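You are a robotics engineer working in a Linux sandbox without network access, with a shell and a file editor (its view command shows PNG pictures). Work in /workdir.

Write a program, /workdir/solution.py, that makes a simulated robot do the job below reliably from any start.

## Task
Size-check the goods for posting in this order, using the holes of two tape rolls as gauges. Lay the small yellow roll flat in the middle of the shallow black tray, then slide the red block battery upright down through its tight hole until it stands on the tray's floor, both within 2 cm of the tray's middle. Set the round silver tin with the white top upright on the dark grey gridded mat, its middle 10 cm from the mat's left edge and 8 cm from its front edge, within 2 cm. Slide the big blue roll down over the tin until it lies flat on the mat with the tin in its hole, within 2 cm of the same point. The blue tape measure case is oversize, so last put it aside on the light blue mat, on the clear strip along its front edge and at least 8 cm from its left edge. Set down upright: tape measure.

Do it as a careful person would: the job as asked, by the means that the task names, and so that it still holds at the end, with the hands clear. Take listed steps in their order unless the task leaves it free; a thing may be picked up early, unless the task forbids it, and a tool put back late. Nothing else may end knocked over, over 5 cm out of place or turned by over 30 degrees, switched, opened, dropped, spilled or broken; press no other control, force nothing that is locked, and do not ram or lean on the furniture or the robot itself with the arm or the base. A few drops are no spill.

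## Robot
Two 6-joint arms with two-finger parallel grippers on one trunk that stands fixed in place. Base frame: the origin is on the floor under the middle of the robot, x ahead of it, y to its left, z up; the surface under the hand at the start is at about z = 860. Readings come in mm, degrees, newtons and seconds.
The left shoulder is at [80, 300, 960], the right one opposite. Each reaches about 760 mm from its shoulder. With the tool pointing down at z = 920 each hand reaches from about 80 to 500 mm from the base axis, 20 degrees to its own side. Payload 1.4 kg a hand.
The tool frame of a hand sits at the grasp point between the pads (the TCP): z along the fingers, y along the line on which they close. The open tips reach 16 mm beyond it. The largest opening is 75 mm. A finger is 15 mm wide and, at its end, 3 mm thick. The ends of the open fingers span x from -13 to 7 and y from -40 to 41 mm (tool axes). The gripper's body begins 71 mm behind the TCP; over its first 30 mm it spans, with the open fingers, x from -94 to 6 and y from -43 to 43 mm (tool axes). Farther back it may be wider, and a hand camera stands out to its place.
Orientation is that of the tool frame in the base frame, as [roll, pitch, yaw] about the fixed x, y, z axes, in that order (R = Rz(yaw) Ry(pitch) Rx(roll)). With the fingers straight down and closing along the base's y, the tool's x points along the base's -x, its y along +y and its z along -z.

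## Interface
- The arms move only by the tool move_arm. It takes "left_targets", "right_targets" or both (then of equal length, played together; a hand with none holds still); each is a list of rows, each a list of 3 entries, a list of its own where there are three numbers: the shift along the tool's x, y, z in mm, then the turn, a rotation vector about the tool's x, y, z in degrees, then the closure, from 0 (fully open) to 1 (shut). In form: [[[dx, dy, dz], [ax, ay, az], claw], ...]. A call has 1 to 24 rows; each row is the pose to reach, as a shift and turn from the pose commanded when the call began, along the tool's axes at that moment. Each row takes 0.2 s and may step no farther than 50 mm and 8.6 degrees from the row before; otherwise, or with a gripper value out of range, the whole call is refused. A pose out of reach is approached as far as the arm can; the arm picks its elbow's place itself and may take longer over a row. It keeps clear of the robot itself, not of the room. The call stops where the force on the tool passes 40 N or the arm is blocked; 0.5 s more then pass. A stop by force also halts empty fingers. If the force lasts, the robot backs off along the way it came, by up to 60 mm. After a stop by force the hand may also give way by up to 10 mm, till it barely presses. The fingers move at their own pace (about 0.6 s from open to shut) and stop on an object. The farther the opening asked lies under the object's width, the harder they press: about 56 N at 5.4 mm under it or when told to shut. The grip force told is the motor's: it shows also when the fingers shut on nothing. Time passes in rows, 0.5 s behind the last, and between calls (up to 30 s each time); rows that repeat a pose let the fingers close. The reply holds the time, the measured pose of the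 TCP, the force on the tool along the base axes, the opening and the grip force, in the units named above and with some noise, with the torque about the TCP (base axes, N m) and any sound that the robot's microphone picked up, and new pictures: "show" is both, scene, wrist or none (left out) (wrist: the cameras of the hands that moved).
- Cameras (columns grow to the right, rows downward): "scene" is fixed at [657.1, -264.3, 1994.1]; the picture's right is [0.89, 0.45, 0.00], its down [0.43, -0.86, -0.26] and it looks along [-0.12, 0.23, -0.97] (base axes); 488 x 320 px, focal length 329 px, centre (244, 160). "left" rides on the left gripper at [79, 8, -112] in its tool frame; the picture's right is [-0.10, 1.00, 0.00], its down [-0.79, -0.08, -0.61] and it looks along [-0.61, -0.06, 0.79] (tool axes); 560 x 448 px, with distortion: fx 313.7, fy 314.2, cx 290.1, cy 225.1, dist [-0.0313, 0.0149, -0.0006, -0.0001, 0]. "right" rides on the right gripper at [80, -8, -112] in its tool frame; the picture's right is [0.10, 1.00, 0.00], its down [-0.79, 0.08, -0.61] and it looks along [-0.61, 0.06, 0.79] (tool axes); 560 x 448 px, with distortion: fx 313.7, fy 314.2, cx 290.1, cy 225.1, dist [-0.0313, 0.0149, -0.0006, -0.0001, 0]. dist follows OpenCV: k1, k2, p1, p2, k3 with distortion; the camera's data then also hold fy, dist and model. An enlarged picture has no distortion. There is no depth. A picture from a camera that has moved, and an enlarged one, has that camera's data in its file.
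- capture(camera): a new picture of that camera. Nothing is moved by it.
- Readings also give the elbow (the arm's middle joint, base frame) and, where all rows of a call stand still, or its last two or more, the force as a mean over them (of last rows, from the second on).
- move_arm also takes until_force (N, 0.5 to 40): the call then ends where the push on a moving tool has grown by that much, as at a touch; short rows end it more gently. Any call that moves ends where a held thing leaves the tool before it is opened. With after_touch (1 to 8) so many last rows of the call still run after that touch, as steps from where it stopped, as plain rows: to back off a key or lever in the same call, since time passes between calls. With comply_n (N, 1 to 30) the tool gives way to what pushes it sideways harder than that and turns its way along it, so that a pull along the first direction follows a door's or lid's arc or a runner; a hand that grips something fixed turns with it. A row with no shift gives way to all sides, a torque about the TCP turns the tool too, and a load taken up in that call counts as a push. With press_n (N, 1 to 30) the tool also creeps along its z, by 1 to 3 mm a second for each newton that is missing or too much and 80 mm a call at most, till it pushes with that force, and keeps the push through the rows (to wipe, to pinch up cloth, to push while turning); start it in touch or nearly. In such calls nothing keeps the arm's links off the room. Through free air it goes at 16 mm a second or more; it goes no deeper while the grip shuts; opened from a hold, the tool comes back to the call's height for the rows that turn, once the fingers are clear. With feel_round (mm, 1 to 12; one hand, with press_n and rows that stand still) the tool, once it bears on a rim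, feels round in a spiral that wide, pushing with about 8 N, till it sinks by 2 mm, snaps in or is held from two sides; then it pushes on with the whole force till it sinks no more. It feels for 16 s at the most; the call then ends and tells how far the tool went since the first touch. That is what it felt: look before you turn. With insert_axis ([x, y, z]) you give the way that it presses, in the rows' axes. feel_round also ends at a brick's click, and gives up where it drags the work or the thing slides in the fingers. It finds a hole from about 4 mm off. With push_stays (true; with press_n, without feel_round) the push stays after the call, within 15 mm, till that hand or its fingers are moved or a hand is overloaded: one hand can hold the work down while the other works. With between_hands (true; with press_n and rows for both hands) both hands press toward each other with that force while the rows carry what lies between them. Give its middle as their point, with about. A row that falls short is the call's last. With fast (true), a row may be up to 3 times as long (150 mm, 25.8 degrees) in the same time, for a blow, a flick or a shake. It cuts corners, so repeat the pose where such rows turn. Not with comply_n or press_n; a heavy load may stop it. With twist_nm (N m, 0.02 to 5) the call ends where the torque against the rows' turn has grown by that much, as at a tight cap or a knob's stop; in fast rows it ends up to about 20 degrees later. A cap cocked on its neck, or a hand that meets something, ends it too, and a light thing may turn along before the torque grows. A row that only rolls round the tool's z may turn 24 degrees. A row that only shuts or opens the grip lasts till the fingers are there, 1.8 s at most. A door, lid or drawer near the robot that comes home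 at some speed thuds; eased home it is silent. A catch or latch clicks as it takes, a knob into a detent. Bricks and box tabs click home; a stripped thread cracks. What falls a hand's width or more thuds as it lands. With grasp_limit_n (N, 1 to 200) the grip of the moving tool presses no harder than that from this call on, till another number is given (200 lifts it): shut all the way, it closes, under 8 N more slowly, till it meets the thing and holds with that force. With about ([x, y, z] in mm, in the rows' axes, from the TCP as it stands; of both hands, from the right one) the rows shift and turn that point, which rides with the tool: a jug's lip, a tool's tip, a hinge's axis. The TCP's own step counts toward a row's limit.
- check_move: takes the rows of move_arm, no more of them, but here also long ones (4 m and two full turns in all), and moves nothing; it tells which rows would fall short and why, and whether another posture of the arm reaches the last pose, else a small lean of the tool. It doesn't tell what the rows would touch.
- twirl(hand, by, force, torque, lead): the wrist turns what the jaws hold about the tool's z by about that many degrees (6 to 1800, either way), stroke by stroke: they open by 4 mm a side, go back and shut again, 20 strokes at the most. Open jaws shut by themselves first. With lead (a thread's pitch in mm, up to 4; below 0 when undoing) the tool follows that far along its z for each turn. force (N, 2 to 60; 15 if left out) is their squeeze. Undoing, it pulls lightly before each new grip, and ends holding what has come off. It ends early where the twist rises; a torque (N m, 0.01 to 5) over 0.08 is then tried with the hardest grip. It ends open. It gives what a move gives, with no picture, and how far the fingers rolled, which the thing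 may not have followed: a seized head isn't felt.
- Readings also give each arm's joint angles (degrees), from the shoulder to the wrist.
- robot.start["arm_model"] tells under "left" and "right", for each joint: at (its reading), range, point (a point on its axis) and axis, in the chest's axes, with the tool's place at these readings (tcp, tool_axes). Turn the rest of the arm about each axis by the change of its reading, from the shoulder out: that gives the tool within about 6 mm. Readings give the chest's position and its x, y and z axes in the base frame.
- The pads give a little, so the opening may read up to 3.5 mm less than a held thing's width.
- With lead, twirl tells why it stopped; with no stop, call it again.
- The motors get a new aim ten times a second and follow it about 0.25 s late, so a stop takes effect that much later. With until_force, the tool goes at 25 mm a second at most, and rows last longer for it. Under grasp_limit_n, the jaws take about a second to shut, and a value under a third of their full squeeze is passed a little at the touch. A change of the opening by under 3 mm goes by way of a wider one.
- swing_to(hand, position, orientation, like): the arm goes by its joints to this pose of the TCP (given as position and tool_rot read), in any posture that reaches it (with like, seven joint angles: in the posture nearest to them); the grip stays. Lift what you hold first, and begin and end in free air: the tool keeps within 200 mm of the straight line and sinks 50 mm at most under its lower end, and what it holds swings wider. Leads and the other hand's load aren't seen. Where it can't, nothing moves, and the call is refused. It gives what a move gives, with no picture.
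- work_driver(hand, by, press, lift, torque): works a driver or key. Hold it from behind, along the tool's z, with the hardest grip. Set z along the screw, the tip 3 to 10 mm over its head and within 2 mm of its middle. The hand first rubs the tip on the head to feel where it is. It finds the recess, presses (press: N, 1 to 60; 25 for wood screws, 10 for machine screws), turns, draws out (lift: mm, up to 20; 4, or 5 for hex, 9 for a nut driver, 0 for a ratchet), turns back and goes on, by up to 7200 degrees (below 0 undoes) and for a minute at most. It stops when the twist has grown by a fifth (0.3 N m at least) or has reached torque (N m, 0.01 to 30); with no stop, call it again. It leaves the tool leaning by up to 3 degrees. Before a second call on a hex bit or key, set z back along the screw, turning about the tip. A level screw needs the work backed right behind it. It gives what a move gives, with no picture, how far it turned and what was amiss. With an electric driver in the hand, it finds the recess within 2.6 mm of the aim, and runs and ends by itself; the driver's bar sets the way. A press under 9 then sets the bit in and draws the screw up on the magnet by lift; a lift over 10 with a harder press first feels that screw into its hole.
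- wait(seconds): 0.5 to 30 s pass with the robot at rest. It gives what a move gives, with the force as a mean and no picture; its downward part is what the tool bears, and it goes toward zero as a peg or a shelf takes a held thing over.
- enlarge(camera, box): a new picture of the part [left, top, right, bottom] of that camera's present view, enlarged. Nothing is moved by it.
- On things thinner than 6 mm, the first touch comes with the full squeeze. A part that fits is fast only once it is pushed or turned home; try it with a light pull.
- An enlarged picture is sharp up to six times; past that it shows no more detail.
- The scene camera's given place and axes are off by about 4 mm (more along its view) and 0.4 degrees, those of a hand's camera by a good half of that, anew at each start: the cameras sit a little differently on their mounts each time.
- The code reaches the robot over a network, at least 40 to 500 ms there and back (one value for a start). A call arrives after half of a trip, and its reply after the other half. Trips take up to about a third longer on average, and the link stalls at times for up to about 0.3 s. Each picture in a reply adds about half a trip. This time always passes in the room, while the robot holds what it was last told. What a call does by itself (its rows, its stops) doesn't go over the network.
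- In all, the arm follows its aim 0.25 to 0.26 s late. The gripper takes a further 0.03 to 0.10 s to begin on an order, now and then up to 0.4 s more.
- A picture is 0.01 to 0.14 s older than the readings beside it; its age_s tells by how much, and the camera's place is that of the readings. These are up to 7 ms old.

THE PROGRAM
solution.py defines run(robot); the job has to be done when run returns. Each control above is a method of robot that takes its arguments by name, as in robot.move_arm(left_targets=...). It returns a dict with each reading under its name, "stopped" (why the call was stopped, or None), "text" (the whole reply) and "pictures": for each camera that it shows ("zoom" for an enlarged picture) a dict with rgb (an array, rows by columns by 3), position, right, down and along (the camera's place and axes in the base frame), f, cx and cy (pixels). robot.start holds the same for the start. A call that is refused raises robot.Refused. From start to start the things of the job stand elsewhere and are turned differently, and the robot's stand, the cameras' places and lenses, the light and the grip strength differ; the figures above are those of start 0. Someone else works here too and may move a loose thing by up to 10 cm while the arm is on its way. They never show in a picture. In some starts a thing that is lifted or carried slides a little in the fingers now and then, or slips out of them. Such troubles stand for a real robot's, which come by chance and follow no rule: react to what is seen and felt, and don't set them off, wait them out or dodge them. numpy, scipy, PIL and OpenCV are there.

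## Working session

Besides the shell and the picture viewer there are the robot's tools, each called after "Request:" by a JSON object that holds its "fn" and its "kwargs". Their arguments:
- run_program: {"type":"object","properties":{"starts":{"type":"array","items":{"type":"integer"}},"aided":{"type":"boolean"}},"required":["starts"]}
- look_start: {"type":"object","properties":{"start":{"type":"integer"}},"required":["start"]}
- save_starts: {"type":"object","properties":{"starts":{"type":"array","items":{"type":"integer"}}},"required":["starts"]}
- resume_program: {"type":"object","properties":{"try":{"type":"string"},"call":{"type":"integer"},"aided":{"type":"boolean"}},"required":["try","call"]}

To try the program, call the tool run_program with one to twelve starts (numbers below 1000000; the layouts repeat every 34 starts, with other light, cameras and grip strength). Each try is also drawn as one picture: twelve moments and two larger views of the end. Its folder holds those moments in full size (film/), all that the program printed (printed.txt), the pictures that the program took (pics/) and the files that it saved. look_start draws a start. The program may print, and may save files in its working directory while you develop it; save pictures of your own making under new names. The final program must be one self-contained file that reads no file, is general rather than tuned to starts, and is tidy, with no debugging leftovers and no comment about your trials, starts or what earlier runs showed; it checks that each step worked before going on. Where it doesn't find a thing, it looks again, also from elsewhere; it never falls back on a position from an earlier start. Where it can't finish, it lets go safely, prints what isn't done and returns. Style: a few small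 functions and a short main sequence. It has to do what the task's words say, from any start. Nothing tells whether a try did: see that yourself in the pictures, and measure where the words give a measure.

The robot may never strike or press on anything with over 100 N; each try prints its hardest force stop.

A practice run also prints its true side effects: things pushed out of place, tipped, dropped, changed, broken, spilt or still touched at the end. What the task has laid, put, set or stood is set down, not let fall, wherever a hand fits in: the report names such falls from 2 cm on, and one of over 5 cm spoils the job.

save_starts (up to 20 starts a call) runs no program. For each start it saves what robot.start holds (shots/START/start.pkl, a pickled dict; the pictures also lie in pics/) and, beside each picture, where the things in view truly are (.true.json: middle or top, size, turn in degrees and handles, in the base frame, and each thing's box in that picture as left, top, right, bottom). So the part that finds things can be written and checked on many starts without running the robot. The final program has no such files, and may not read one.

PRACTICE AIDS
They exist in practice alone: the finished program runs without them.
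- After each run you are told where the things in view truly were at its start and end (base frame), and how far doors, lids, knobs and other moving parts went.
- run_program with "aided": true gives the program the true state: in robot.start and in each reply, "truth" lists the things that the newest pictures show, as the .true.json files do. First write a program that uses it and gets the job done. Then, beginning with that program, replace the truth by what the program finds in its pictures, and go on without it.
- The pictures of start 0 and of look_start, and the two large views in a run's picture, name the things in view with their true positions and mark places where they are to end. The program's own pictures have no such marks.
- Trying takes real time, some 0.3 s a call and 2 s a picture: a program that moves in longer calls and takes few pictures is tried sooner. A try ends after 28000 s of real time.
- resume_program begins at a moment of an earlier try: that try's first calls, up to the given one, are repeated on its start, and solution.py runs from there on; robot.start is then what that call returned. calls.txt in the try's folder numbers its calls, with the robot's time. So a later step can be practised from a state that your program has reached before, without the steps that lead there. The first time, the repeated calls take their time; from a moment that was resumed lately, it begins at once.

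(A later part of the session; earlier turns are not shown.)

Request:
{"fn": "run_program", "kwargs": {"starts": [71,74,75,76,77,79,80,82,84,88], "aided": true}}

```text
start 71: the program ran to its end; ended at 359 s after 223 calls; force stops 0; side effects: none; picture: runs/026_start71/film.png
truly, at the start (base frame, mm): insulating tape middle [477.0, -185.0, 869.0], turned 169.0 degrees; antistatic tray top [480.0, -60.0, 863.0], turned -90.0 degrees; block battery middle [547.0, -257.0, 884.0], turned -108.0 degrees; alcohol pad tin middle [512.0, 290.0, 871.0], turned 0.0 degrees; gridded bench mat middle [794.0, 13.0, 861.0], turned -90.0 degrees; masking tape middle [473.0, 139.0, 872.0], turned 4.0 degrees; tape measure middle [485.0, -457.0, 893.0], turned 47.0 degrees; blue mat front top [627.0, -75.0, 864.0], turned -90.0 degrees; fine screwdriver middle [571.0, -426.0, 865.0], turned 92.0 degrees; fine screwdriver middle [588.0, -430.0, 865.0], turned 90.0 degrees; supply lead plug middle [638.0, 350.0, 863.0], turned -90.0 degrees; antistatic tray middle [480.0, -60.0, 871.0], turned -90.0 degrees; fine screwdriver middle [605.0, -434.0, 865.0], turned 88.0 degrees; solder reel middle [642.0, -455.0, 873.0], turned -90.0 degrees; antistatic brush middle [590.0, 570.0, 868.0], turned 0.0 degrees; supply lead middle [716.0, 449.0, 863.0]
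truly, at the end (base frame, mm): insulating tape middle [479.0, -58.0, 873.0], turned 120.0 degrees; antistatic tray top [481.0, -60.0, 863.0], turned -90.0 degrees; block battery middle [480.0, -56.0, 888.0], turned -60.0 degrees; alcohol pad tin middle [649.0, 212.0, 873.0], turned -7.0 degrees; gridded bench mat middle [794.0, 13.0, 861.0], turned -90.0 degrees; masking tape middle [650.0, 208.0, 874.0], turned 14.0 degrees; tape measure middle [631.0, -181.0, 897.0], turned 59.0 degrees; blue mat front top [627.0, -75.0, 864.0], turned -90.0 degrees; cleaning cloth middle [418.0, 718.0, 861.0], its own corners [[332.0, 793.0, 861.0], [343.0, 636.0, 861.0], [500.0, 645.0, 861.0], [489.0, 802.0, 861.0]], 100% lying open; antistatic brush middle [590.0, 570.0, 868.0], turned 0.0 degrees
truly, parts that move: disc hub turns from 0 (shut) to 360 (open) degrees: -0 at the start, -0 to -0 on the way, -0 at the end; reset lever turns from 0 (shut) to 22 (open) degrees: -0 at the start, -0 to -0 on the way, -0 at the end; fan push switch slides from 0 (shut) to 3 (open) mm: -0 at the start, -0 to -0 on the way, -0 at the end; fan rotor turns from 0 (shut) to 360 (open) degrees: 0 at the start, 0 to 0 on the way, 0 at the end
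223 all things are in place
calls 223 clock 355.6 cpu 64

start 74: the program ran to its end; ended at 354 s after 240 calls; force stops 0; side effects: none; picture: runs/026_start74/film.png
truly, at the start (base frame, mm): insulating tape middle [479.0, -156.0, 869.0], turned 114.0 degrees; antistatic tray top [480.0, -10.0, 863.0], turned -90.0 degrees; block battery middle [422.0, -249.0, 884.0], turned 174.0 degrees; alcohol pad tin middle [527.0, 353.0, 871.0], turned -124.0 degrees; gridded bench mat middle [794.0, 63.0, 861.0], turned -90.0 degrees; masking tape middle [488.0, 164.0, 872.0], turned 14.0 degrees; tape measure middle [508.0, -377.0, 893.0], turned -57.0 degrees; blue mat front top [627.0, -25.0, 864.0], turned -90.0 degrees; supply lead plug middle [638.0, 400.0, 863.0], turned -90.0 degrees; fine screwdriver middle [571.0, -376.0, 865.0], turned 92.0 degrees; fine screwdriver middle [588.0, -380.0, 865.0], turned 90.0 degrees; fine screwdriver middle [605.0, -384.0, 865.0], turned 88.0 degrees; antistatic tray middle [480.0, -10.0, 871.0], turned -90.0 degrees; four-port controller board middle [676.0, 76.0, 882.0], turned -90.0 degrees; solder reel middle [642.0, -405.0, 873.0], turned -90.0 degrees; supply lead middle [716.0, 499.0, 863.0]
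truly, at the end (base frame, mm): insulating tape middle [480.0, -8.0, 873.0], turned 116.0 degrees; antistatic tray top [480.0, -10.0, 863.0], turned -90.0 degrees; block battery middle [481.0, -7.0, 888.0], turned -146.0 degrees; alcohol pad tin middle [647.0, 260.0, 873.0], turned -142.0 degrees; gridded bench mat middle [794.0, 63.0, 861.0], turned -90.0 degrees; masking tape middle [645.0, 258.0, 874.0], turned 25.0 degrees; tape measure middle [633.0, -123.0, 897.0], turned 71.0 degrees; blue mat front top [627.0, -25.0, 864.0], turned -90.0 degrees; cleaning cloth middle [418.0, 768.0, 861.0], its own corners [[332.0, 843.0, 861.0], [343.0, 686.0, 861.0], [500.0, 695.0, 861.0], [489.0, 852.0, 861.0]], 100% lying open
truly, parts that move: disc hub turns from 0 (shut) to 360 (open) degrees: -0 at the start, -0 to -0 on the way, -0 at the end; fan push switch slides from 0 (shut) to 3 (open) mm: -0 at the start, -0 to -0 on the way, -0 at the end; fan rotor turns from 0 (shut) to 360 (open) degrees: 0 at the start, 0 to 0 on the way, 0 at the end; reset lever turns from 0 (shut) to 22 (open) degrees: -0 at the start, -0 to -0 on the way, -0 at the end; voltage dial turns from 0 (shut) to 240 (open) degrees: 0 at the start, 0 to 0 on the way, 0 at the end; bench supply power switch turns from -12 (shut) to 12 (open) degrees: -12 at the start, -12 to -12 on the way, -12 at the end; output button slides from 0 (shut) to 2 (open) mm: -0 at the start, -0 to -0 on the way, -0 at the end
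107 the tin does not seem to be where it was
240 all things are in place
calls 240 clock 351.1 cpu 72

start 75: the program ran to its end; ended at 377 s after 212 calls; force stops 0; side effects: none; picture: runs/026_start75/film.png
truly, at the start (base frame, mm): insulating tape middle [475.0, -101.0, 869.0], turned -176.0 degrees; antistatic tray top [480.0, 40.0, 863.0], turned -90.0 degrees; block battery middle [499.0, -252.0, 884.0], turned 87.0 degrees; alcohol pad tin middle [469.0, 406.0, 871.0], turned -103.0 degrees; gridded bench mat middle [794.0, 113.0, 861.0], turned -90.0 degrees; masking tape middle [490.0, 247.0, 872.0], turned 148.0 degrees; tape measure middle [485.0, -362.0, 893.0], turned -45.0 degrees; blue mat front top [627.0, 25.0, 864.0], turned -90.0 degrees; fine screwdriver middle [571.0, -326.0, 865.0], turned 92.0 degrees; fine screwdriver middle [588.0, -330.0, 865.0], turned 90.0 degrees; fine screwdriver middle [605.0, -334.0, 865.0], turned 88.0 degrees; solder reel middle [642.0, -355.0, 873.0], turned -90.0 degrees; antistatic tray middle [480.0, 40.0, 871.0], turned -90.0 degrees; four-port controller board middle [676.0, 126.0, 882.0], turned -90.0 degrees; iron cord middle [697.0, -474.0, 867.0]; scrap dish middle [600.0, -600.0, 871.0], turned -90.0 degrees
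truly, at the end (base frame, mm): insulating tape middle [483.0, 43.0, 873.0], turned -178.0 degrees; antistatic tray top [480.0, 40.0, 863.0], turned -90.0 degrees; block battery middle [484.0, 45.0, 888.0], turned 129.0 degrees; alcohol pad tin middle [653.0, 311.0, 873.0], turned -117.0 degrees; gridded bench mat middle [794.0, 113.0, 861.0], turned -90.0 degrees; masking tape middle [652.0, 316.0, 874.0], turned 152.0 degrees; tape measure middle [633.0, -76.0, 898.0], turned 66.0 degrees; blue mat front top [627.0, 25.0, 864.0], turned -90.0 degrees; cleaning cloth middle [418.0, 818.0, 861.0], its own corners [[332.0, 893.0, 861.0], [343.0, 736.0, 861.0], [500.0, 745.0, 861.0], [489.0, 902.0, 861.0]], 100% lying open
truly, parts that move: disc hub turns from 0 (shut) to 360 (open) degrees: -0 at the start, -0 to -0 on the way, -0 at the end; fan push switch slides from 0 (shut) to 3 (open) mm: -0 at the start, -0 to -0 on the way, -0 at the end; fan rotor turns from 0 (shut) to 360 (open) degrees: 0 at the start, 0 to 0 on the way, 0 at the end; reset lever turns from 0 (shut) to 22 (open) degrees: -0 at the start, -0 to -0 on the way, -0 at the end
212 all things are in place
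calls 212 clock 371.4 cpu 62

start 76: the program ran to its end; ended at 336 s after 200 calls; force stops 0; side effects: none; picture: runs/026_start76/film.png
truly, at the start (base frame, mm): insulating tape middle [527.0, -187.0, 869.0], turned -104.0 degrees; antistatic tray top [480.0, -60.0, 863.0], turned -90.0 degrees; block battery middle [416.0, -299.0, 884.0], turned -134.0 degrees; alcohol pad tin middle [506.0, 282.0, 871.0], turned 5.0 degrees; gridded bench mat middle [794.0, 13.0, 861.0], turned -90.0 degrees; masking tape middle [496.0, 109.0, 872.0], turned 171.0 degrees; tape measure middle [505.0, -298.0, 893.0], turned 45.0 degrees; blue mat front top [627.0, -75.0, 864.0], turned -90.0 degrees; fine screwdriver middle [571.0, -426.0, 865.0], turned 92.0 degrees; fine screwdriver middle [588.0, -430.0, 865.0], turned 90.0 degrees; supply lead plug middle [638.0, 350.0, 863.0], turned -90.0 degrees; antistatic tray middle [480.0, -60.0, 871.0], turned -90.0 degrees; fine screwdriver middle [605.0, -434.0, 865.0], turned 88.0 degrees; solder reel middle [642.0, -455.0, 873.0], turned -90.0 degrees; green test board middle [685.0, -385.0, 865.0], turned -86.0 degrees; antistatic brush middle [590.0, 570.0, 868.0], turned 0.0 degrees
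truly, at the end (base frame, mm): insulating tape middle [484.0, -56.0, 873.0], turned -28.0 degrees; antistatic tray top [480.0, -60.0, 863.0], turned -90.0 degrees; block battery middle [485.0, -56.0, 888.0], turned -60.0 degrees; alcohol pad tin middle [653.0, 215.0, 873.0], turned -1.0 degrees; gridded bench mat middle [794.0, 13.0, 861.0], turned -90.0 degrees; masking tape middle [651.0, 211.0, 874.0], turned 179.0 degrees; tape measure middle [633.0, -179.0, 897.0], turned 67.0 degrees; blue mat front top [627.0, -75.0, 864.0], turned -90.0 degrees; cleaning cloth middle [418.0, 718.0, 861.0], its own corners [[332.0, 793.0, 861.0], [343.0, 636.0, 861.0], [500.0, 645.0, 861.0], [489.0, 802.0, 861.0]], 100% lying open
truly, parts that move: disc hub turns from 0 (shut) to 360 (open) degrees: -0 at the start, -0 to -0 on the way, -0 at the end; fan rotor turns from 0 (shut) to 360 (open) degrees: 0 at the start, 0 to 0 on the way, 0 at the end; fan push switch slides from 0 (shut) to 3 (open) mm: -0 at the start, -0 to -0 on the way, -0 at the end; reset lever turns from 0 (shut) to 22 (open) degrees: -0 at the start, -0 to -0 on the way, -0 at the end
121 the blue roll does not seem to be where it was
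200 all things are in place
calls 200 clock 334.5 cpu 77

start 77: the program ran to its end; ended at 413 s after 226 calls; force stops 0; side effects: none; picture: runs/026_start77/film.png
truly, at the start (base frame, mm): insulating tape middle [523.0, -102.0, 869.0], turned -26.0 degrees; antistatic tray top [530.0, 40.0, 863.0], turned -90.0 degrees; block battery middle [439.0, -185.0, 884.0], turned -133.0 degrees; alcohol pad tin middle [570.0, 316.0, 871.0], turned 143.0 degrees; gridded bench mat middle [844.0, 113.0, 861.0], turned -90.0 degrees; masking tape middle [514.0, 193.0, 872.0], turned -92.0 degrees; tape measure middle [536.0, -327.0, 893.0], turned -93.0 degrees; blue mat front top [677.0, 25.0, 864.0], turned -90.0 degrees; fine screwdriver middle [621.0, -326.0, 865.0], turned 92.0 degrees; fine screwdriver middle [638.0, -330.0, 865.0], turned 90.0 degrees; fine screwdriver middle [655.0, -334.0, 865.0], turned 88.0 degrees; antistatic tray middle [530.0, 40.0, 871.0], turned -90.0 degrees; supply lead plug middle [688.0, 450.0, 863.0], turned -90.0 degrees; four-port controller board middle [726.0, 126.0, 882.0], turned -90.0 degrees; iron cord middle [747.0, -474.0, 867.0]; printed fan bracket middle [800.0, 149.0, 890.0], turned -94.0 degrees
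truly, at the end (base frame, mm): insulating tape middle [537.0, 45.0, 873.0], turned -29.0 degrees; antistatic tray top [530.0, 40.0, 863.0], turned -90.0 degrees; block battery middle [538.0, 45.0, 888.0], turned -144.0 degrees; alcohol pad tin middle [701.0, 311.0, 873.0], turned 142.0 degrees; gridded bench mat middle [844.0, 113.0, 861.0], turned -90.0 degrees; masking tape middle [704.0, 315.0, 874.0], turned -66.0 degrees; tape measure middle [679.0, -77.0, 897.0], turned -128.0 degrees; blue mat front top [677.0, 25.0, 864.0], turned -90.0 degrees; cleaning cloth middle [468.0, 818.0, 861.0], its own corners [[382.0, 893.0, 861.0], [393.0, 736.0, 861.0], [550.0, 745.0, 861.0], [539.0, 902.0, 861.0]], 100% lying open
truly, parts that move: top grey pedestal drawer slides from 0 (shut) to 455 (open) mm: 0 at the start, 0 to 0 on the way, 0 at the end; disc hub turns from 0 (shut) to 360 (open) degrees: -0 at the start, -0 to -0 on the way, -0 at the end; reset lever turns from 0 (shut) to 22 (open) degrees: -0 at the start, -0 to -0 on the way, -0 at the end; fan push switch slides from 0 (shut) to 3 (open) mm: -0 at the start, -0 to -0 on the way, -0 at the end; fan rotor turns from 0 (shut) to 360 (open) degrees: 0 at the start, 0 to 0 on the way, 0 at the end; lens sled slides from 0 (shut) to 11 (open) mm: 0 at the start, 0 to 0 on the way, 0 at the end
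226 all things are in place
calls 226 clock 407.2 cpu 65

start 79: the program ran to its end; ended at 357 s after 223 calls; force stops 0; side effects: none; picture: runs/026_start79/film.png
truly, at the start (base frame, mm): insulating tape middle [543.0, -105.0, 869.0], turned 45.0 degrees; antistatic tray top [530.0, 40.0, 863.0], turned -90.0 degrees; block battery middle [580.0, -187.0, 884.0], turned -173.0 degrees; alcohol pad tin middle [549.0, 390.0, 871.0], turned -45.0 degrees; gridded bench mat middle [844.0, 113.0, 861.0], turned -90.0 degrees; masking tape middle [517.0, 201.0, 872.0], turned -87.0 degrees; tape measure middle [516.0, -372.0, 893.0], turned 166.0 degrees; blue mat front top [677.0, 25.0, 864.0], turned -90.0 degrees; fine screwdriver middle [621.0, -326.0, 865.0], turned 92.0 degrees; fine screwdriver middle [638.0, -330.0, 865.0], turned 90.0 degrees; fine screwdriver middle [655.0, -334.0, 865.0], turned 88.0 degrees; antistatic tray middle [530.0, 40.0, 871.0], turned -90.0 degrees; solder reel middle [692.0, -355.0, 873.0], turned -90.0 degrees; green test board middle [735.0, -285.0, 865.0], turned -86.0 degrees; four-port controller board middle [726.0, 126.0, 882.0], turned -90.0 degrees; iron cord middle [747.0, -474.0, 867.0]
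truly, at the end (base frame, mm): insulating tape middle [533.0, 43.0, 873.0], turned 42.0 degrees; antistatic tray top [530.0, 40.0, 863.0], turned -90.0 degrees; block battery middle [534.0, 44.0, 888.0], turned -144.0 degrees; alcohol pad tin middle [700.0, 314.0, 873.0], turned -55.0 degrees; gridded bench mat middle [844.0, 113.0, 861.0], turned -90.0 degrees; masking tape middle [698.0, 319.0, 874.0], turned -60.0 degrees; tape measure middle [684.0, -73.0, 898.0], turned -129.0 degrees; blue mat front top [677.0, 25.0, 864.0], turned -90.0 degrees; cleaning cloth middle [468.0, 818.0, 861.0], its own corners [[382.0, 893.0, 861.0], [393.0, 736.0, 861.0], [550.0, 745.0, 861.0], [539.0, 902.0, 861.0]], 100% lying open
truly, parts that move: disc hub turns from 0 (shut) to 360 (open) degrees: -0 at the start, -0 to -0 on the way, 0 at the end; fan push switch slides from 0 (shut) to 3 (open) mm: -0 at the start, -0 to -0 on the way, -0 at the end; fan rotor turns from 0 (shut) to 360 (open) degrees: 0 at the start, 0 to 0 on the way, 0 at the end; reset lever turns from 0 (shut) to 22 (open) degrees: -0 at the start, -0 to -0 on the way, -0 at the end; voltage dial turns from 0 (shut) to 240 (open) degrees: 0 at the start, 0 to 0 on the way, 0 at the end
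100 the tin does not seem to be where it was
223 all things are in place
calls 223 clock 354.2 cpu 74

start 80: the program ran to its end; ended at 299 s after 205 calls; force stops 0; side effects: none; picture: runs/026_start80/film.png
truly, at the start (base frame, mm): insulating tape middle [497.0, -145.0, 869.0], turned 95.0 degrees; antistatic tray top [480.0, -10.0, 863.0], turned -90.0 degrees; block battery middle [445.0, -226.0, 884.0], turned 6.0 degrees; alcohol pad tin middle [468.0, 282.0, 871.0], turned 171.0 degrees; gridded bench mat middle [794.0, 63.0, 861.0], turned -90.0 degrees; masking tape middle [480.0, 180.0, 872.0], turned -90.0 degrees; tape measure middle [509.0, -336.0, 893.0], turned -8.0 degrees; blue mat front top [627.0, -25.0, 864.0], turned -90.0 degrees; fine screwdriver middle [571.0, -376.0, 865.0], turned 92.0 degrees; fine screwdriver middle [588.0, -380.0, 865.0], turned 90.0 degrees; fine screwdriver middle [605.0, -384.0, 865.0], turned 88.0 degrees; supply lead plug middle [638.0, 400.0, 863.0], turned -90.0 degrees; solder reel middle [642.0, -405.0, 873.0], turned -90.0 degrees; green test board middle [685.0, -335.0, 865.0], turned -86.0 degrees; antistatic tray middle [480.0, -10.0, 871.0], turned -90.0 degrees; four-port controller board middle [676.0, 76.0, 882.0], turned -90.0 degrees
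truly, at the end (base frame, mm): insulating tape middle [483.0, -7.0, 873.0], turned 77.0 degrees; antistatic tray top [480.0, -10.0, 863.0], turned -90.0 degrees; block battery middle [484.0, -6.0, 888.0], turned 36.0 degrees; alcohol pad tin middle [651.0, 264.0, 873.0], turned -146.0 degrees; gridded bench mat middle [794.0, 63.0, 861.0], turned -90.0 degrees; masking tape middle [650.0, 269.0, 874.0], turned -81.0 degrees; tape measure middle [636.0, -127.0, 898.0], turned 66.0 degrees; blue mat front top [627.0, -25.0, 864.0], turned -90.0 degrees
truly, parts that move: disc hub turns from 0 (shut) to 360 (open) degrees: -0 at the start, -0 to -0 on the way, 0 at the end; fan push switch slides from 0 (shut) to 3 (open) mm: -0 at the start, -0 to -0 on the way, -0 at the end; fan rotor turns from 0 (shut) to 360 (open) degrees: 0 at the start, 0 to 0 on the way, 0 at the end; reset lever turns from 0 (shut) to 22 (open) degrees: -0 at the start, -0 to -0 on the way, -0 at the end
205 all things are in place
calls 205 clock 297.0 cpu 56

start 82: the program ran to its end; ended at 325 s after 228 calls; force stops 0; side effects: none; picture: runs/026_start82/film.png
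truly, at the start (base frame, mm): insulating tape middle [479.0, -197.0, 869.0], turned -76.0 degrees; antistatic tray top [480.0, -60.0, 863.0], turned -90.0 degrees; block battery middle [550.0, -339.0, 884.0], turned 10.0 degrees; alcohol pad tin middle [481.0, 246.0, 871.0], turned 32.0 degrees; gridded bench mat middle [794.0, 13.0, 861.0], turned -90.0 degrees; masking tape middle [491.0, 104.0, 872.0], turned 172.0 degrees; tape measure middle [474.0, -339.0, 893.0], turned -179.0 degrees; blue mat front top [627.0, -75.0, 864.0], turned -90.0 degrees; supply lead plug middle [638.0, 350.0, 863.0], turned -90.0 degrees; antistatic tray middle [480.0, -60.0, 871.0], turned -90.0 degrees; fine screwdriver middle [571.0, -426.0, 865.0], turned 92.0 degrees; fine screwdriver middle [588.0, -430.0, 865.0], turned 90.0 degrees; fine screwdriver middle [605.0, -434.0, 865.0], turned 88.0 degrees; antistatic brush middle [590.0, 570.0, 868.0], turned 0.0 degrees; supply lead middle [716.0, 449.0, 863.0]; four-port controller board middle [676.0, 26.0, 882.0], turned -90.0 degrees
truly, at the end (base frame, mm): insulating tape middle [481.0, -59.0, 873.0], turned -74.0 degrees; antistatic tray top [480.0, -60.0, 863.0], turned -90.0 degrees; block battery middle [481.0, -59.0, 888.0], turned 31.0 degrees; alcohol pad tin middle [648.0, 211.0, 873.0], turned 30.0 degrees; gridded bench mat middle [794.0, 13.0, 861.0], turned -90.0 degrees; masking tape middle [646.0, 215.0, 874.0], turned -173.0 degrees; tape measure middle [629.0, -177.0, 897.0], turned -115.0 degrees; blue mat front top [627.0, -75.0, 864.0], turned -90.0 degrees; cleaning cloth middle [418.0, 718.0, 861.0], its own corners [[332.0, 793.0, 861.0], [343.0, 636.0, 861.0], [500.0, 645.0, 861.0], [489.0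, 802.0, 861.0]], 100% lying open
truly, parts that move: disc hub turns from 0 (shut) to 360 (open) degrees: -0 at the start, -0 to -0 on the way, 0 at the end; fan push switch slides from 0 (shut) to 3 (open) mm: -0 at the start, -0 to -0 on the way, -0 at the end; fan rotor turns from 0 (shut) to 360 (open) degrees: 0 at the start, 0 to 0 on the way, 0 at the end; reset lever turns from 0 (shut) to 22 (open) degrees: -0 at the start, -0 to -0 on the way, -0 at the end
228 all things are in place
calls 228 clock 322.1 cpu 57

start 84: the program ran to its end; ended at 424 s after 257 calls; force stops 0; side effects: none; picture: runs/026_start84/film.png
truly, at the start (base frame, mm): insulating tape middle [484.0, -142.0, 869.0], turned 101.0 degrees; antistatic tray top [480.0, -10.0, 863.0], turned -90.0 degrees; block battery middle [428.0, -254.0, 884.0], turned -81.0 degrees; alcohol pad tin middle [520.0, 337.0, 871.0], turned 170.0 degrees; gridded bench mat middle [794.0, 63.0, 861.0], turned -90.0 degrees; masking tape middle [498.0, 152.0, 872.0], turned -99.0 degrees; tape measure middle [498.0, -306.0, 893.0], turned -4.0 degrees; blue mat front top [627.0, -25.0, 864.0], turned -90.0 degrees; fine screwdriver middle [571.0, -376.0, 865.0], turned 92.0 degrees; fine screwdriver middle [588.0, -380.0, 865.0], turned 90.0 degrees; fine screwdriver middle [605.0, -384.0, 865.0], turned 88.0 degrees; antistatic tray middle [480.0, -10.0, 871.0], turned -90.0 degrees; reset lever middle [670.0, 129.0, 894.0], turned to -0.0 degrees (shut 0.0, open 22.0); four-port controller board middle [676.0, 76.0, 882.0], turned -90.0 degrees; solder reel middle [642.0, -405.0, 873.0], turned -90.0 degrees; antistatic brush middle [590.0, 620.0, 868.0], turned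 0.0 degrees
truly, at the end (base frame, mm): insulating tape middle [481.0, -3.0, 873.0], turned 70.0 degrees; antistatic tray top [480.0, -10.0, 863.0], turned -90.0 degrees; block battery middle [483.0, -2.0, 888.0], turned -55.0 degrees; alcohol pad tin middle [648.0, 264.0, 873.0], turned 160.0 degrees; gridded bench mat middle [794.0, 63.0, 861.0], turned -90.0 degrees; masking tape middle [650.0, 269.0, 874.0], turned -83.0 degrees; tape measure middle [633.0, -128.0, 897.0], turned 65.0 degrees; blue mat front top [627.0, -25.0, 864.0], turned -90.0 degrees; cleaning cloth middle [418.0, 768.0, 861.0], its own corners [[332.0, 843.0, 861.0], [343.0, 686.0, 861.0], [500.0, 695.0, 861.0], [489.0, 852.0, 861.0]], 100% lying open; antistatic brush middle [590.0, 620.0, 868.0], turned 0.0 degrees
truly, parts that move: reset lever turns from 0 (shut) to 22 (open) degrees: -0 at the start, -0 to -0 on the way, -0 at the end; disc hub turns from 0 (shut) to 360 (open) degrees: -0 at the start, -0 to -0 on the way, 0 at the end; fan rotor turns from 0 (shut) to 360 (open) degrees: 0 at the start, 0 to 0 on the way, 0 at the end; fan push switch slides from 0 (shut) to 3 (open) mm: -0 at the start, -0 to -0 on the way, -0 at the end
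121 the left arm was stopped: stopped in row 12 (left hand): the held thing left the tool; the commanded pose is now the measured one
257 all things are in place
calls 257 clock 417.3 cpu 76

start 88: the program ran to its end; ended at 387 s after 271 calls; force stops 0; side effects: none; picture: runs/026_start88/film.png
truly, at the start (base frame, mm): insulating tape middle [476.0, -175.0, 869.0], turned -45.0 degrees; antistatic tray top [480.0, -10.0, 863.0], turned -90.0 degrees; block battery middle [520.0, -266.0, 884.0], turned 46.0 degrees; alcohol pad tin middle [472.0, 349.0, 871.0], turned -99.0 degrees; gridded bench mat middle [794.0, 63.0, 861.0], turned -90.0 degrees; masking tape middle [454.0, 151.0, 872.0], turned -175.0 degrees; tape measure middle [485.0, -331.0, 893.0], turned -156.0 degrees; blue mat front top [627.0, -25.0, 864.0], turned -90.0 degrees; fine screwdriver middle [571.0, -376.0, 865.0], turned 92.0 degrees; fine screwdriver middle [588.0, -380.0, 865.0], turned 90.0 degrees; fine screwdriver middle [605.0, -384.0, 865.0], turned 88.0 degrees; supply lead plug middle [638.0, 400.0, 863.0], turned -90.0 degrees; solder reel middle [642.0, -405.0, 873.0], turned -90.0 degrees; antistatic tray middle [480.0, -10.0, 871.0], turned -90.0 degrees; four-port controller board middle [676.0, 76.0, 882.0], turned -90.0 degrees; iron cord middle [697.0, -524.0, 867.0]
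truly, at the end (base frame, mm): insulating tape middle [483.0, -11.0, 873.0], turned -42.0 degrees; antistatic tray top [480.0, -10.0, 863.0], turned -90.0 degrees; block battery middle [485.0, -11.0, 888.0], turned 34.0 degrees; alcohol pad tin middle [650.0, 264.0, 873.0], turned -105.0 degrees; gridded bench mat middle [794.0, 63.0, 861.0], turned -90.0 degrees; masking tape middle [651.0, 271.0, 874.0], turned -163.0 degrees; tape measure middle [633.0, -121.0, 898.0], turned -109.0 degrees; blue mat front top [627.0, -25.0, 864.0], turned -90.0 degrees
truly, parts that move: disc hub turns from 0 (shut) to 360 (open) degrees: -0 at the start, -0 to -0 on the way, -0 at the end; fan push switch slides from 0 (shut) to 3 (open) mm: -0 at the start, -0 to -0 on the way, -0 at the end; reset lever turns from 0 (shut) to 22 (open) degrees: -0 at the start, -0 to -0 on the way, -0 at the end; fan rotor turns from 0 (shut) to 360 (open) degrees: 0 at the start, 0 to 0 on the way, 0 at the end
113 the left arm was stopped: stopped in row 4 (left hand): the held thing left the tool; the commanded pose is now the measured one
210 the right arm was stopped: stopped in row 13 (right hand): the held thing left the tool; the commanded pose is now the measured one
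271 all things are in place
calls 271 clock 386.1 cpu 79
```

```bash
cd /workdir && cat mk.sh && ./mk.sh final && wc -l solution.py && grep -n "trace\|truth\|open(" solution.py; python3 -c "import ast;ast.parse(open('solution.py').read())"; sed -n 1,420p solution.py
```

```text
#!/bin/bash
cd /workdir
python3 - "$1" <<'P'
import sys,re
s="\n\n".join(open(f"src/{n}.py").read().strip("\n")+"\n" for n in("a_geom","b_see","c_hand","d_job"))
if sys.argv[1]=="dev": s+=open("dev.py").read()
else: s=re.sub(r"(?m)^ *trace\(.*\n","",s)
open("solution.py","w").write(s)
P
python3 -m py_compile solution.py && wc -l solution.py
if [ -n "$2" ]; then cat drop.py >> solution.py; echo "DROPS = $2" >> solution.py; fi
1159 solution.py
1159 solution.py
"""Gauges a battery and a tin with two tape rolls and puts the oversize tape measure aside.

The scene camera gives a top view of the bench. Hand pictures are matched to that view to get the
true pose of a hand, and the outlines of the things are fitted in both. Units are mm and degrees.
"""
import copy

import cv2
import numpy as np
from scipy import ndimage
from scipy.optimize import lsq_linear
from scipy.spatial.transform import Rotation

BENCH, TRAY_FLOOR, GREY_MAT, BLUE_MAT = 860.0, 863.0, 862.0, 864.0
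NEAR, FAR, RIGHT, LEFT = 260, 860, -620, 560
WORK_AREA = (320, 800, -530, 470)
WOOD = np.array([170.0, 135.0, 88.0])
UP = np.array([0.0, 0.0, 1.0])


class Trouble(Exception):
    """A step went otherwise than planned."""


# ---------------------------------------------------------------- geometry

def turn(vector):
    return cv2.Rodrigues(np.radians(np.asarray(vector, float)))[0]


def turn_of(R):
    return Rotation.from_matrix(R).as_rotvec(degrees=True)


def wrap(angle, period=360):
    return (angle + period / 2) % period - period / 2


def bearing(v):
    return np.degrees(np.arctan2(v[1], v[0]))


def apart(a, b):
    return np.hypot(a[0] - b[0], a[1] - b[1])


def aim(heading, tilt):
    """Tool axes with level jaws, the fingers leaning from straight down toward the heading."""
    return turn(heading * UP) @ turn([0, -tilt, 0]) @ np.diag([-1.0, 1.0, -1.0])


def angles_of(R):
    heading = bearing(R[:, 1]) - 90
    finger = turn(-heading * UP) @ R[:, 2]
    return heading, np.degrees(np.arctan2(finger[0], -finger[2]))


def prism(length, width, radius, heights):
    """Corner points of an upright block with rounded edges; a cylinder at the largest radius."""
    a = np.radians(np.arange(0, 360, 7.5) + 3.75)
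    x = np.sign(np.cos(a)) * (length / 2 - radius) + radius * np.cos(a)
    y = np.sign(np.sin(a)) * (width / 2 - radius) + radius * np.sin(a)
    return np.vstack([np.column_stack([x, y, np.full_like(x, z)]) for z in heights])


def case_points():
    """The tape measure: an arch with a raised disc on either side."""
    c, s = np.cos(np.radians(np.arange(0, 360, 10))), np.sin(np.radians(np.arange(0, 360, 10)))
    arch = [*zip(34.2 * np.sign(c[:19]) * np.abs(c[:19]) ** 0.75, 23.7 + 42.8 * s[:19]), (-34.2, 0), (34.2, 0)]
    return np.array([[x, y, z] for side, half in ((arch, 14.8), (zip(26 * c, 30 + 26 * s), 18.6))
                     for x, z in side for y in (-half, half)])


def finger_points(opening, side):
    """Corners of a finger in the tool frame."""
    corners = [(7, 16, 3), (-8, 16, 3), (-50, -37, 20), (7, -60, 28), (-60, -60, 28)]
    return np.array([[x, side * (opening / 2 + t), z] for x, z, thick in corners for t in (0, thick)])


def hand_points(opening):
    """Points on the edges of the fingers, the gripper's body and its camera, in the tool frame."""
    edges = [np.linspace(f[i], f[j], 14) for f in (finger_points(opening, 1), finger_points(opening, -1))
             for i, j in ((0, 6), (1, 7), (2, 4), (3, 5), (1, 3))]
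    body = [[x, y, z] for x in (-94, -45, 7) for y in np.linspace(-60, 60, 7) for z in (-57, -100)]
    box = np.array([[a, b, c] for a in (-14, 0, 14) for b in (-22, -7, 7, 22) for c in (-28, -14, 0)])
    camera = box @ turn([0, -37.7, 0]).T + [80, 0, -112]
    return np.vstack([*edges, body, camera])


class Camera:
    """A picture with its place, axes and lens; free is where nothing is in the way, backdrop where no thing is."""

    def __init__(self, shot):
        self.rgb = shot["rgb"].astype(np.float32)
        self.p = np.array(shot["position"], float)
        self.R = Rotation.from_matrix(np.column_stack([shot["right"], shot["down"], shot["along"]])).as_matrix()
        self.f = np.array([shot["f"], shot.get("fy", shot["f"])])
        self.centre = np.array([shot["cx"], shot["cy"]]) - 0.5
        self.k = np.array(shot.get("dist", [0, 0]))
        self.free, self.backdrop = np.ones(self.rgb.shape[:2], bool), 0

    def placed(self, p, R):
        other = copy.copy(self)
        other.p, other.R = p, R
        return other

    def bulge(self, u):
        r2 = np.minimum((u ** 2).sum(-1, keepdims=True), 2)
        return 1 + self.k[0] * r2 + self.k[1] * r2 ** 2

    def project(self, points):
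        d = (points - self.p) @ self.R
        u = d[..., :2] / np.maximum(d[..., 2:], 5)
        return u * self.bulge(u) * self.f + self.centre

    def rays(self, pixels):
        u = seen = (pixels - self.centre) / self.f
        for _ in range(3):
            u = seen / self.bulge(u)
        return np.concatenate([u, np.ones_like(u[..., :1])], -1) @ self.R.T

    def on_level(self, rays, z):
        return self.p + rays * (z - self.p[2]) / np.minimum(rays[..., 2:], -0.01)

    def pixels(self):
        rows, columns = self.free.shape
        return np.dstack(np.meshgrid(np.arange(columns), np.arange(rows))).astype(float)

    def covered(self, points, grow=0):
        """The pixels that a convex body takes up."""
        mask = np.zeros(self.free.shape, np.uint8)
        cv2.fillConvexPoly(mask, cv2.convexHull(np.round(self.project(points)).astype(np.int32)), 1)
        return grown(mask, grow)


def grown(mask, by):
    """A mask widened by so many pixels, or narrowed for a negative number."""
    disc = cv2.getStructuringElement(cv2.MORPH_ELLIPSE, (2 * abs(int(by)) + 1,) * 2)
    return (cv2.dilate if by > 0 else cv2.erode)(mask.astype(np.uint8), disc) > 0


def sample(image, pixels, mode=cv2.INTER_LINEAR):
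    return cv2.remap(image.astype(np.float32), pixels.astype(np.float32), None, mode)


# ---------------------------------------------------------------- things and their outlines

def colours(rgb):
    """For each kind of surface, how much each pixel of a white-balanced picture looks like it."""
    r, g, b = np.moveaxis(cv2.GaussianBlur(rgb, (0, 0), 0.7) + 4, -1, 0)
    rg, gb, br = (r - g) / (r + g), (g - b) / (g + b), (b - r) / (b + r)

    def over(value, low, high):
        return np.clip((value - low) / (high - low), 0, 1)

    azure = over(0.7 * gb - rg, 0.1, 0.24) * over(b, 60, 110) * over(br, 0, 0.1)
    cool = over(br, -0.24, -0.12)
    return {"red": over((r - g - 0.15 * (g - b)) / (r + 40), 0.2, 0.46),
            "yellow": over(gb - 1.5 * rg, 0.08, 0.3) * over(rg, -0.02, 0.02),
            "blue": over(br, 0.1, 0.28) * (1 - azure),
            "white": cool * over(np.minimum(r, b), 105, 160),
            "dark": np.maximum(over(br, -0.29, -0.19) * over(-g, -135, -100), over(-g, -60, -38)) * (1 - azure),
            "azure": azure,
            "wood": (1 - cool) * over(-gb, -0.45, -0.33) * over(-rg, -0.28, -0.2) * over(rg, 0, 0.04)}


class Thing:
    """A thing's shape, the height at which it is gripped, and the pose of the middle of its foot as last seen."""

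    def __init__(self, name, colour, body, radius, grip=0, wall=np.inf, face=None):
        self.name, self.colour, self.body, self.radius, self.grip, self.wall = name, colour, body, radius, grip, wall
        self.face = body if face is None else face
        self.size = np.ptp(body, axis=0)
        self.is_round, self.slide = self.size[0] < 2 * radius + 1, min(self.size[2] - grip, 10)
        self.symmetry = 90 if self.size[0] < 50 else 180
        self.by_wall, self.mate, self.upright, self.lying = self.size[1] > 70, None, self, []
        self.p, self.R, self.seen, self.score = None, np.eye(3), False, 0

    def opening(self, placing):
        """How wide the jaws open to take the thing or to let it go."""
        if self.by_wall:
            return 26 if placing else 46
        return min(self.size[1] + 22, 75) if placing or self.upright is not self else 75

    def fills(self, opening):
        """Whether shut jaws stand as wide as they do on this thing."""
        widths = [self.wall] if self.by_wall else self.size[:2] if self.symmetry == 90 else self.size[1:2]
        return any(-9 < opening - width < 5 for width in widths)

    def points(self):
        return self.body @ self.R.T + self.p

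    def distance(self, points):
        local = (points - self.p) @ self.R
        corner = np.abs(local[:, :2]) - self.size[:2] / 2 + self.radius
        outside = np.hypot(*np.maximum(corner, 0).T) + np.minimum(corner.max(1), 0) - self.radius
        return np.max([outside, -outside - self.wall, local[:, 2] - self.size[2]], axis=0)

    def overlaps(self, other):
        """Whether one of the two things lies on the other."""
        return other.seen and min(self.distance(other.points()).min(), other.distance(self.points()).min()) < -1


class Lying(Thing):
    """A thing on one of its sides, with x running from its top to its foot; tipped is the pose of its upright form."""

    def __init__(self, thing, side):
        R = turn([0, -90, 0]) @ turn(90 * side * UP)
        foot = np.array([thing.size[2], 0, thing.size[side]]) / 2
        super().__init__(thing.name, thing.colour, thing.body @ R.T + foot, 2, grip=foot[2] + 4)
        self.upright, self.tipped, self.symmetry = thing, (foot, R), 180


def outline(camera, points, p, R):
    """Evenly spread points of a convex shape that lie on its outline, and the outward directions there."""
    pixels = camera.project(points @ R.T + p)
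    a = cv2.convexHull(pixels.astype(np.float32), returnPoints=False)[:, 0]
    b = np.roll(a, -1)
    sides = pixels[b] - pixels[a]
    lengths = np.linalg.norm(sides, axis=1) + 1e-9
    ends = np.cumsum(lengths)
    along = (np.arange(120) + 0.5) / 120 * ends[-1]
    i = np.searchsorted(ends, along)
    rest = ((ends[i] - along) / lengths[i])[:, None]
    return points[a[i]] * rest + points[b[i]] * (1 - rest), sides[i, ::-1] * [1, -1] / lengths[i, None]


def edges_near(camera, image, pixels, normals, reach):
    """How far along each normal the colour ends, whether it does, and whether that place is in view."""
    steps = np.arange(-reach - 3, reach + 4)
    lines = pixels[:, None] + normals[:, None] * steps[:, None]
    free = ndimage.minimum_filter1d(sample(camera.free, lines), 7, axis=1)[:, 3:-3] > 0.99
    drop = ndimage.correlate1d(sample(image, lines), [0.2, 0.35, 0.45, 0, -0.45, -0.35, -0.2], axis=1)[:, 3:-3] * free
    steps = steps[3:-3]
    best = np.argmax(drop * (1 - 0.4 * np.abs(steps) / reach), axis=1)
    peak = drop[np.arange(len(best)), best]
    weights = np.clip(drop - 0.5 * peak[:, None], 0, 1) * (np.abs(steps - steps[best, None]) <= 3) + 1e-9
    return (weights * steps).sum(1) / weights.sum(1), peak > 0.3, free[:, reach]


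def fit_outline(camera, image, points, p, R, spread, reaches=(10, 6, 3, 2, 2), axes=np.eye(3)):
    """Moves a shape onto the edges of its colour; spread tells how far it may shift and turn along the axes.

    Returns the pose and the share of the visible outline that lies on such edges.
    """
    scale = camera.f[0] / np.linalg.norm(p - camera.p)
    spread = np.append(spread, 0.4 * max(scale, 1))
    x = np.zeros(7)

    def pose(x):
        return p + axes @ (x * spread)[:3], turn(axes @ (x * spread)[3:6]) @ R

    def project(x, local):
        at, Rx = pose(x)
        return camera.project(local @ Rx.T + at)

    for reach in reaches:
        local, normals = outline(camera, points, *pose(x))
        pixels = project(x, local)
        off, found, visible = edges_near(camera, image, pixels, normals, int(reach * scale) + 2)
        if (found & visible).sum() < 20:
            return p, R, 0.0
        J = np.column_stack([((project(x + e, local) - pixels) * normals).sum(1) * 100 for e in np.eye(7)[:6] / 100]
                            + [np.full(len(off), spread[6])])
        off, step = off - x[6] * spread[6], np.zeros(7)
        for soft in (reach, reach / 2, reach / 4):
            weights = (found & visible) / (1 + ((off - J @ step) / (soft * scale)) ** 2) ** 2 / 4
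            step = np.linalg.solve(J.T * weights @ J + np.eye(7), J.T * weights @ off - x)
        x += step
    miss = np.abs(off - J @ step)[visible] / (0.5 + 0.015 * np.ptp(points, axis=0).max()) / max(scale, 1.5)
    return *pose(x), float(np.sum(found[visible] / (1 + miss ** 4)) / max(visible.sum(), 50))


def blobs(camera, image, thing, level):
    """Places on a level where a patch of the thing's colour and about its size is seen."""
    _, _, stats, middles = cv2.connectedComponentsWithStats(grown((image > 0.5) & camera.free, -1).astype(np.uint8))
    for area, middle in zip(stats[1:, cv2.CC_STAT_AREA], middles[1:]):
        p = camera.on_level(camera.rays(middle), level + thing.face[:, 2].mean())
        p[2] = level
        if area > 80 and 0.2 < area / (camera.covered(thing.face + p).sum() + 1) < 2.2:
            yield p


def find(camera, thing, bench, within=np.inf):
    """Looks for a standing thing, where it last was and else wherever its colour shows; notes its pose."""
    image = colours(camera.rgb)[thing.colour] * (1 - camera.backdrop)
    for other in bench.things:
        if other.name != thing.name and other.colour == thing.colour and other.seen:
            image[camera.covered(other.points(), 2)] = 0
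    spread = [15, 15, 0, 0, 0, 0 if thing.is_round else 20]

    def fitted(p, R):
        for _ in range(2):
            p, R, score = fit_outline(camera, image, thing.face, np.append(p[:2], bench.level_at(p)), R, spread)
        inside = camera.covered(thing.face @ R.T + p) & camera.free
        return score * min(1, image[inside].sum() / (0.4 * inside.sum() + 1)), p, R

    fits = [] if thing.p is None else [fitted(thing.p, turn(bearing(thing.R[:, 0]) * UP))]
    if not fits or fits[0][0] < 0.8:
        fits += [fitted(p, turn(yaw * UP)) for p in blobs(camera, image, thing, BENCH)
                 if depth(p, bench.blue_mat) < 100 and (thing.p is None or apart(p, thing.p) < within and bench.is_vacant(p, thing))
                 for yaw in ([0] if thing.is_round else range(0, 360, 45))]
    thing.score, p, R = max(fits, key=lambda fit: fit[0], default=(0, None, None))
    if thing.score > 0.5:
        thing.p, thing.R, thing.seen = p, R, True
    return thing.score > 0.5


# ---------------------------------------------------------------- the bench from above

def top_view(robot, box=WORK_AREA):
    """Joins enlarged scene pictures of a part of the bench into a top view with a pixel per mm."""
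    scene = Camera(robot.capture(camera="scene")["pictures"]["scene"])
    x, y, z = scene.p
    view = Camera({"rgb": np.zeros((FAR - NEAR, LEFT - RIGHT, 3)), "position": scene.p, "right": [0, -1, 0],
                   "down": [-1, 0, 0], "along": [0, 0, -1], "f": z - BENCH, "cx": LEFT - y, "cy": FAR - x})
    ground = view.on_level(view.rays(view.pixels()), BENCH)
    wanted = scene.project(ground[((ground[..., :2] > box[::2]) & (ground[..., :2] < box[1::2])).all(-1)])
    full = np.array(scene.free.shape[::-1])
    low, high = np.clip(wanted.min(0), 0, full), np.clip(wanted.max(0), 0, full)
    tile = full * min(scene.f[0] / (z - BENCH) * 0.92, 0.5)
    counts = np.maximum(np.ceil((high - low - 4) / (tile - 4)), 1).astype(int)
    starts = [np.linspace(a, b - t, n) if n > 1 else [(a + b - t) / 2] for a, b, t, n in zip(low, high, tile, counts)]
    corners = [np.clip([u, v], 0, full - tile - 0.01) for u in starts[0] for v in starts[1]]
    cameras = [Camera(robot.enlarge(camera="scene", box=[*c.tolist(), *(c + tile).tolist()])["pictures"]["zoom"])
               for c in corners if ((wanted > c) & (wanted < c + tile)).all(1).any()]
    total = np.zeros(view.free.shape)
    for camera in [scene] + cameras:
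        pixels = camera.project(ground)
        border = np.minimum(pixels, np.array(camera.free.shape[::-1]) - 1 - pixels).min(-1)
        weight = np.clip(border, 0, 8) * (1e-4 if camera is scene else 1)
        view.rgb += sample(camera.rgb, pixels) * weight[..., None]
        total += weight
    view.rgb /= np.maximum(total, 1e-9)[..., None]
    view.free = total > 0
    return view


def front_corners(view, mask, level):
    """The front left and front right corners of a mat, and its directions to the back and to the right."""
    solid = grown(grown(grown(mask & view.free, 2), -9), 7)
    count, labels, stats, _ = cv2.connectedComponentsWithStats(solid.astype(np.uint8))
    if count < 2 or stats[1:, cv2.CC_STAT_AREA].max() < 6000:
        raise Trouble("a mat is not in view")
    mat = labels == 1 + np.argmax(stats[1:, cv2.CC_STAT_AREA])
    columns = np.flatnonzero(mat.any(0))
    front = len(mat) - 0.5 - np.argmax(mat[::-1, columns], axis=0)
    half = len(columns) // 2
    slope = np.median((front[-half:] - front[:half]) / (columns[-half:] - columns[:half]))
    offset = np.median(front - slope * columns)
    rows = np.flatnonzero(mat.any(1))[-30:-12]
    sides = np.argmax(mat[rows], axis=1) - 0.5, mat.shape[1] - 0.5 - np.argmax(mat[rows, ::-1], axis=1)
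    ends = [np.median(side + slope * (rows - offset - slope * side)) for side in sides]
    left, right = (view.on_level(view.rays(np.array([u, offset + slope * u])), level) for u in ends)
    across = (right - left) / apart(left, right)
    return left, right, np.cross(UP, across), across


def depth(points, mat):
    """How far behind a mat's front edge each point lies."""
    return (points - mat[0]) @ mat[2]


def surfaces(rgb):
    """Where a top view looks like the bare bench, the grey mat and the blue mat."""
    kinds = colours(rgb)
    return kinds["wood"] > 0.5, colours(cv2.medianBlur(rgb, 5))["dark"] > 0.5, kinds["azure"] > 0.5


class Bench:
    """The first top view with its mats and clutter, and the things of the job."""

    def __init__(self, robot):
        self.robot, self.doubts = robot, []
        self.tray = Thing("tray", "dark", prism(150, 110, 8, (0, 22)), 8, wall=4)
        self.yellow = Thing("yellow roll", "yellow", prism(62, 62, 31, (0, 19)), 31, grip=15, wall=14)
        self.battery = Thing("battery", "red", prism(26.5, 17.5, 2, (0, 45.5)), 2, grip=36)
        self.tin = Thing("tin", "white", prism(60, 60, 30, (0, 23)), 30, grip=15.5, face=prism(58, 58, 29, (22.3,)))
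        self.blue = Thing("blue roll", "blue", prism(112, 112, 56, (0, 25)), 56, grip=22, wall=18)
        self.case = Thing("tape measure", "dark", case_points(), 8, grip=42)
        self.battery.mate, self.blue.mate = self.yellow, self.tin
        self.battery.lying, self.case.lying = [Lying(self.battery, 0), Lying(self.battery, 1)], [Lying(self.case, 1)]
        self.things = [self.tray, self.yellow, self.battery, self.tin, self.blue, self.case]
        self.view = view = top_view(robot)
        self.ground = ground = view.on_level(view.rays(view.pixels()), BENCH)
        self.gain = (WOOD / np.median(view.rgb[view.free & (np.abs(ground[..., 0] - 460) < 90)], axis=0)).astype(np.float32)
        view.rgb *= self.gain
        wood, grey, azure = surfaces(view.rgb)
        self.blue_mat = front_corners(view, azure, BLUE_MAT)
        self.grey_mat = front_corners(view, (grey | azure) & (np.abs(depth(ground, self.blue_mat) + 20) < 40), GREY_MAT)
        on_grey, on_blue = (view.covered(np.array([a, b, a + 450 * back, b + 450 * back]))
                            for a, b, back, _ in (self.grey_mat, self.blue_mat))
        self.levels = np.select([on_blue, on_grey], [BLUE_MAT, GREY_MAT], BENCH)
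        lines = (depth(ground, self.grey_mat) + 1000).astype(int)
        view.free &= grown((np.bincount(lines.ravel(), ((wood | azure) & view.free).ravel()) > 100)[lines], -4)
        self.hidden, self.clutter = ~view.free, np.zeros_like(view.free)
        self.flat, view.backdrop = grown(self.note_clutter(view.rgb, view.free), -3), self.levels == GREY_MAT
        self.strike_off([thing for thing in self.things if find(view, thing, self)])

    def note_clutter(self, rgb, part):
        """Whatever in a part of a top view looks unlike the surface there is clutter; returns the rest of that part."""
        wood, grey, azure = surfaces(rgb)
        plain = grown(grown(np.select([self.levels == BLUE_MAT, self.levels == GREY_MAT], [azure, grey], wood), 3), -3)
        self.clutter |= part & ~plain & (depth(self.ground, self.grey_mat) > -100)
        return part & plain

    def is_vacant(self, p, thing):
        return self.clutter[self.view.covered(thing.body + p)].sum() < 0.3 * thing.size[0] * thing.size[1]

    def unchanged(self, view, part):
        """Where in a part of a top view the first view's fine pattern still shows."""
        greys = (cv2.GaussianBlur(np.log(rgb.mean(-1) + 12), (0, 0), 0.8) for rgb in (self.view.rgb, view.rgb))
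        old, new = (np.clip(grey - cv2.medianBlur(grey, 5), -0.06, 0.06) for grey in greys)
        share = cv2.GaussianBlur(old * new, (0, 0), 3) / (cv2.GaussianBlur(old * old, (0, 0), 3) + 1e-6)
        return np.clip(1.6 * share - 0.3, 0, 1) * grown(part, 3)

    def hidden_round(self, place, radius):
        """What the scene camera does not see of a place's surroundings."""
        return self.hidden & (np.linalg.norm(self.ground - place, axis=-1) < radius)
```

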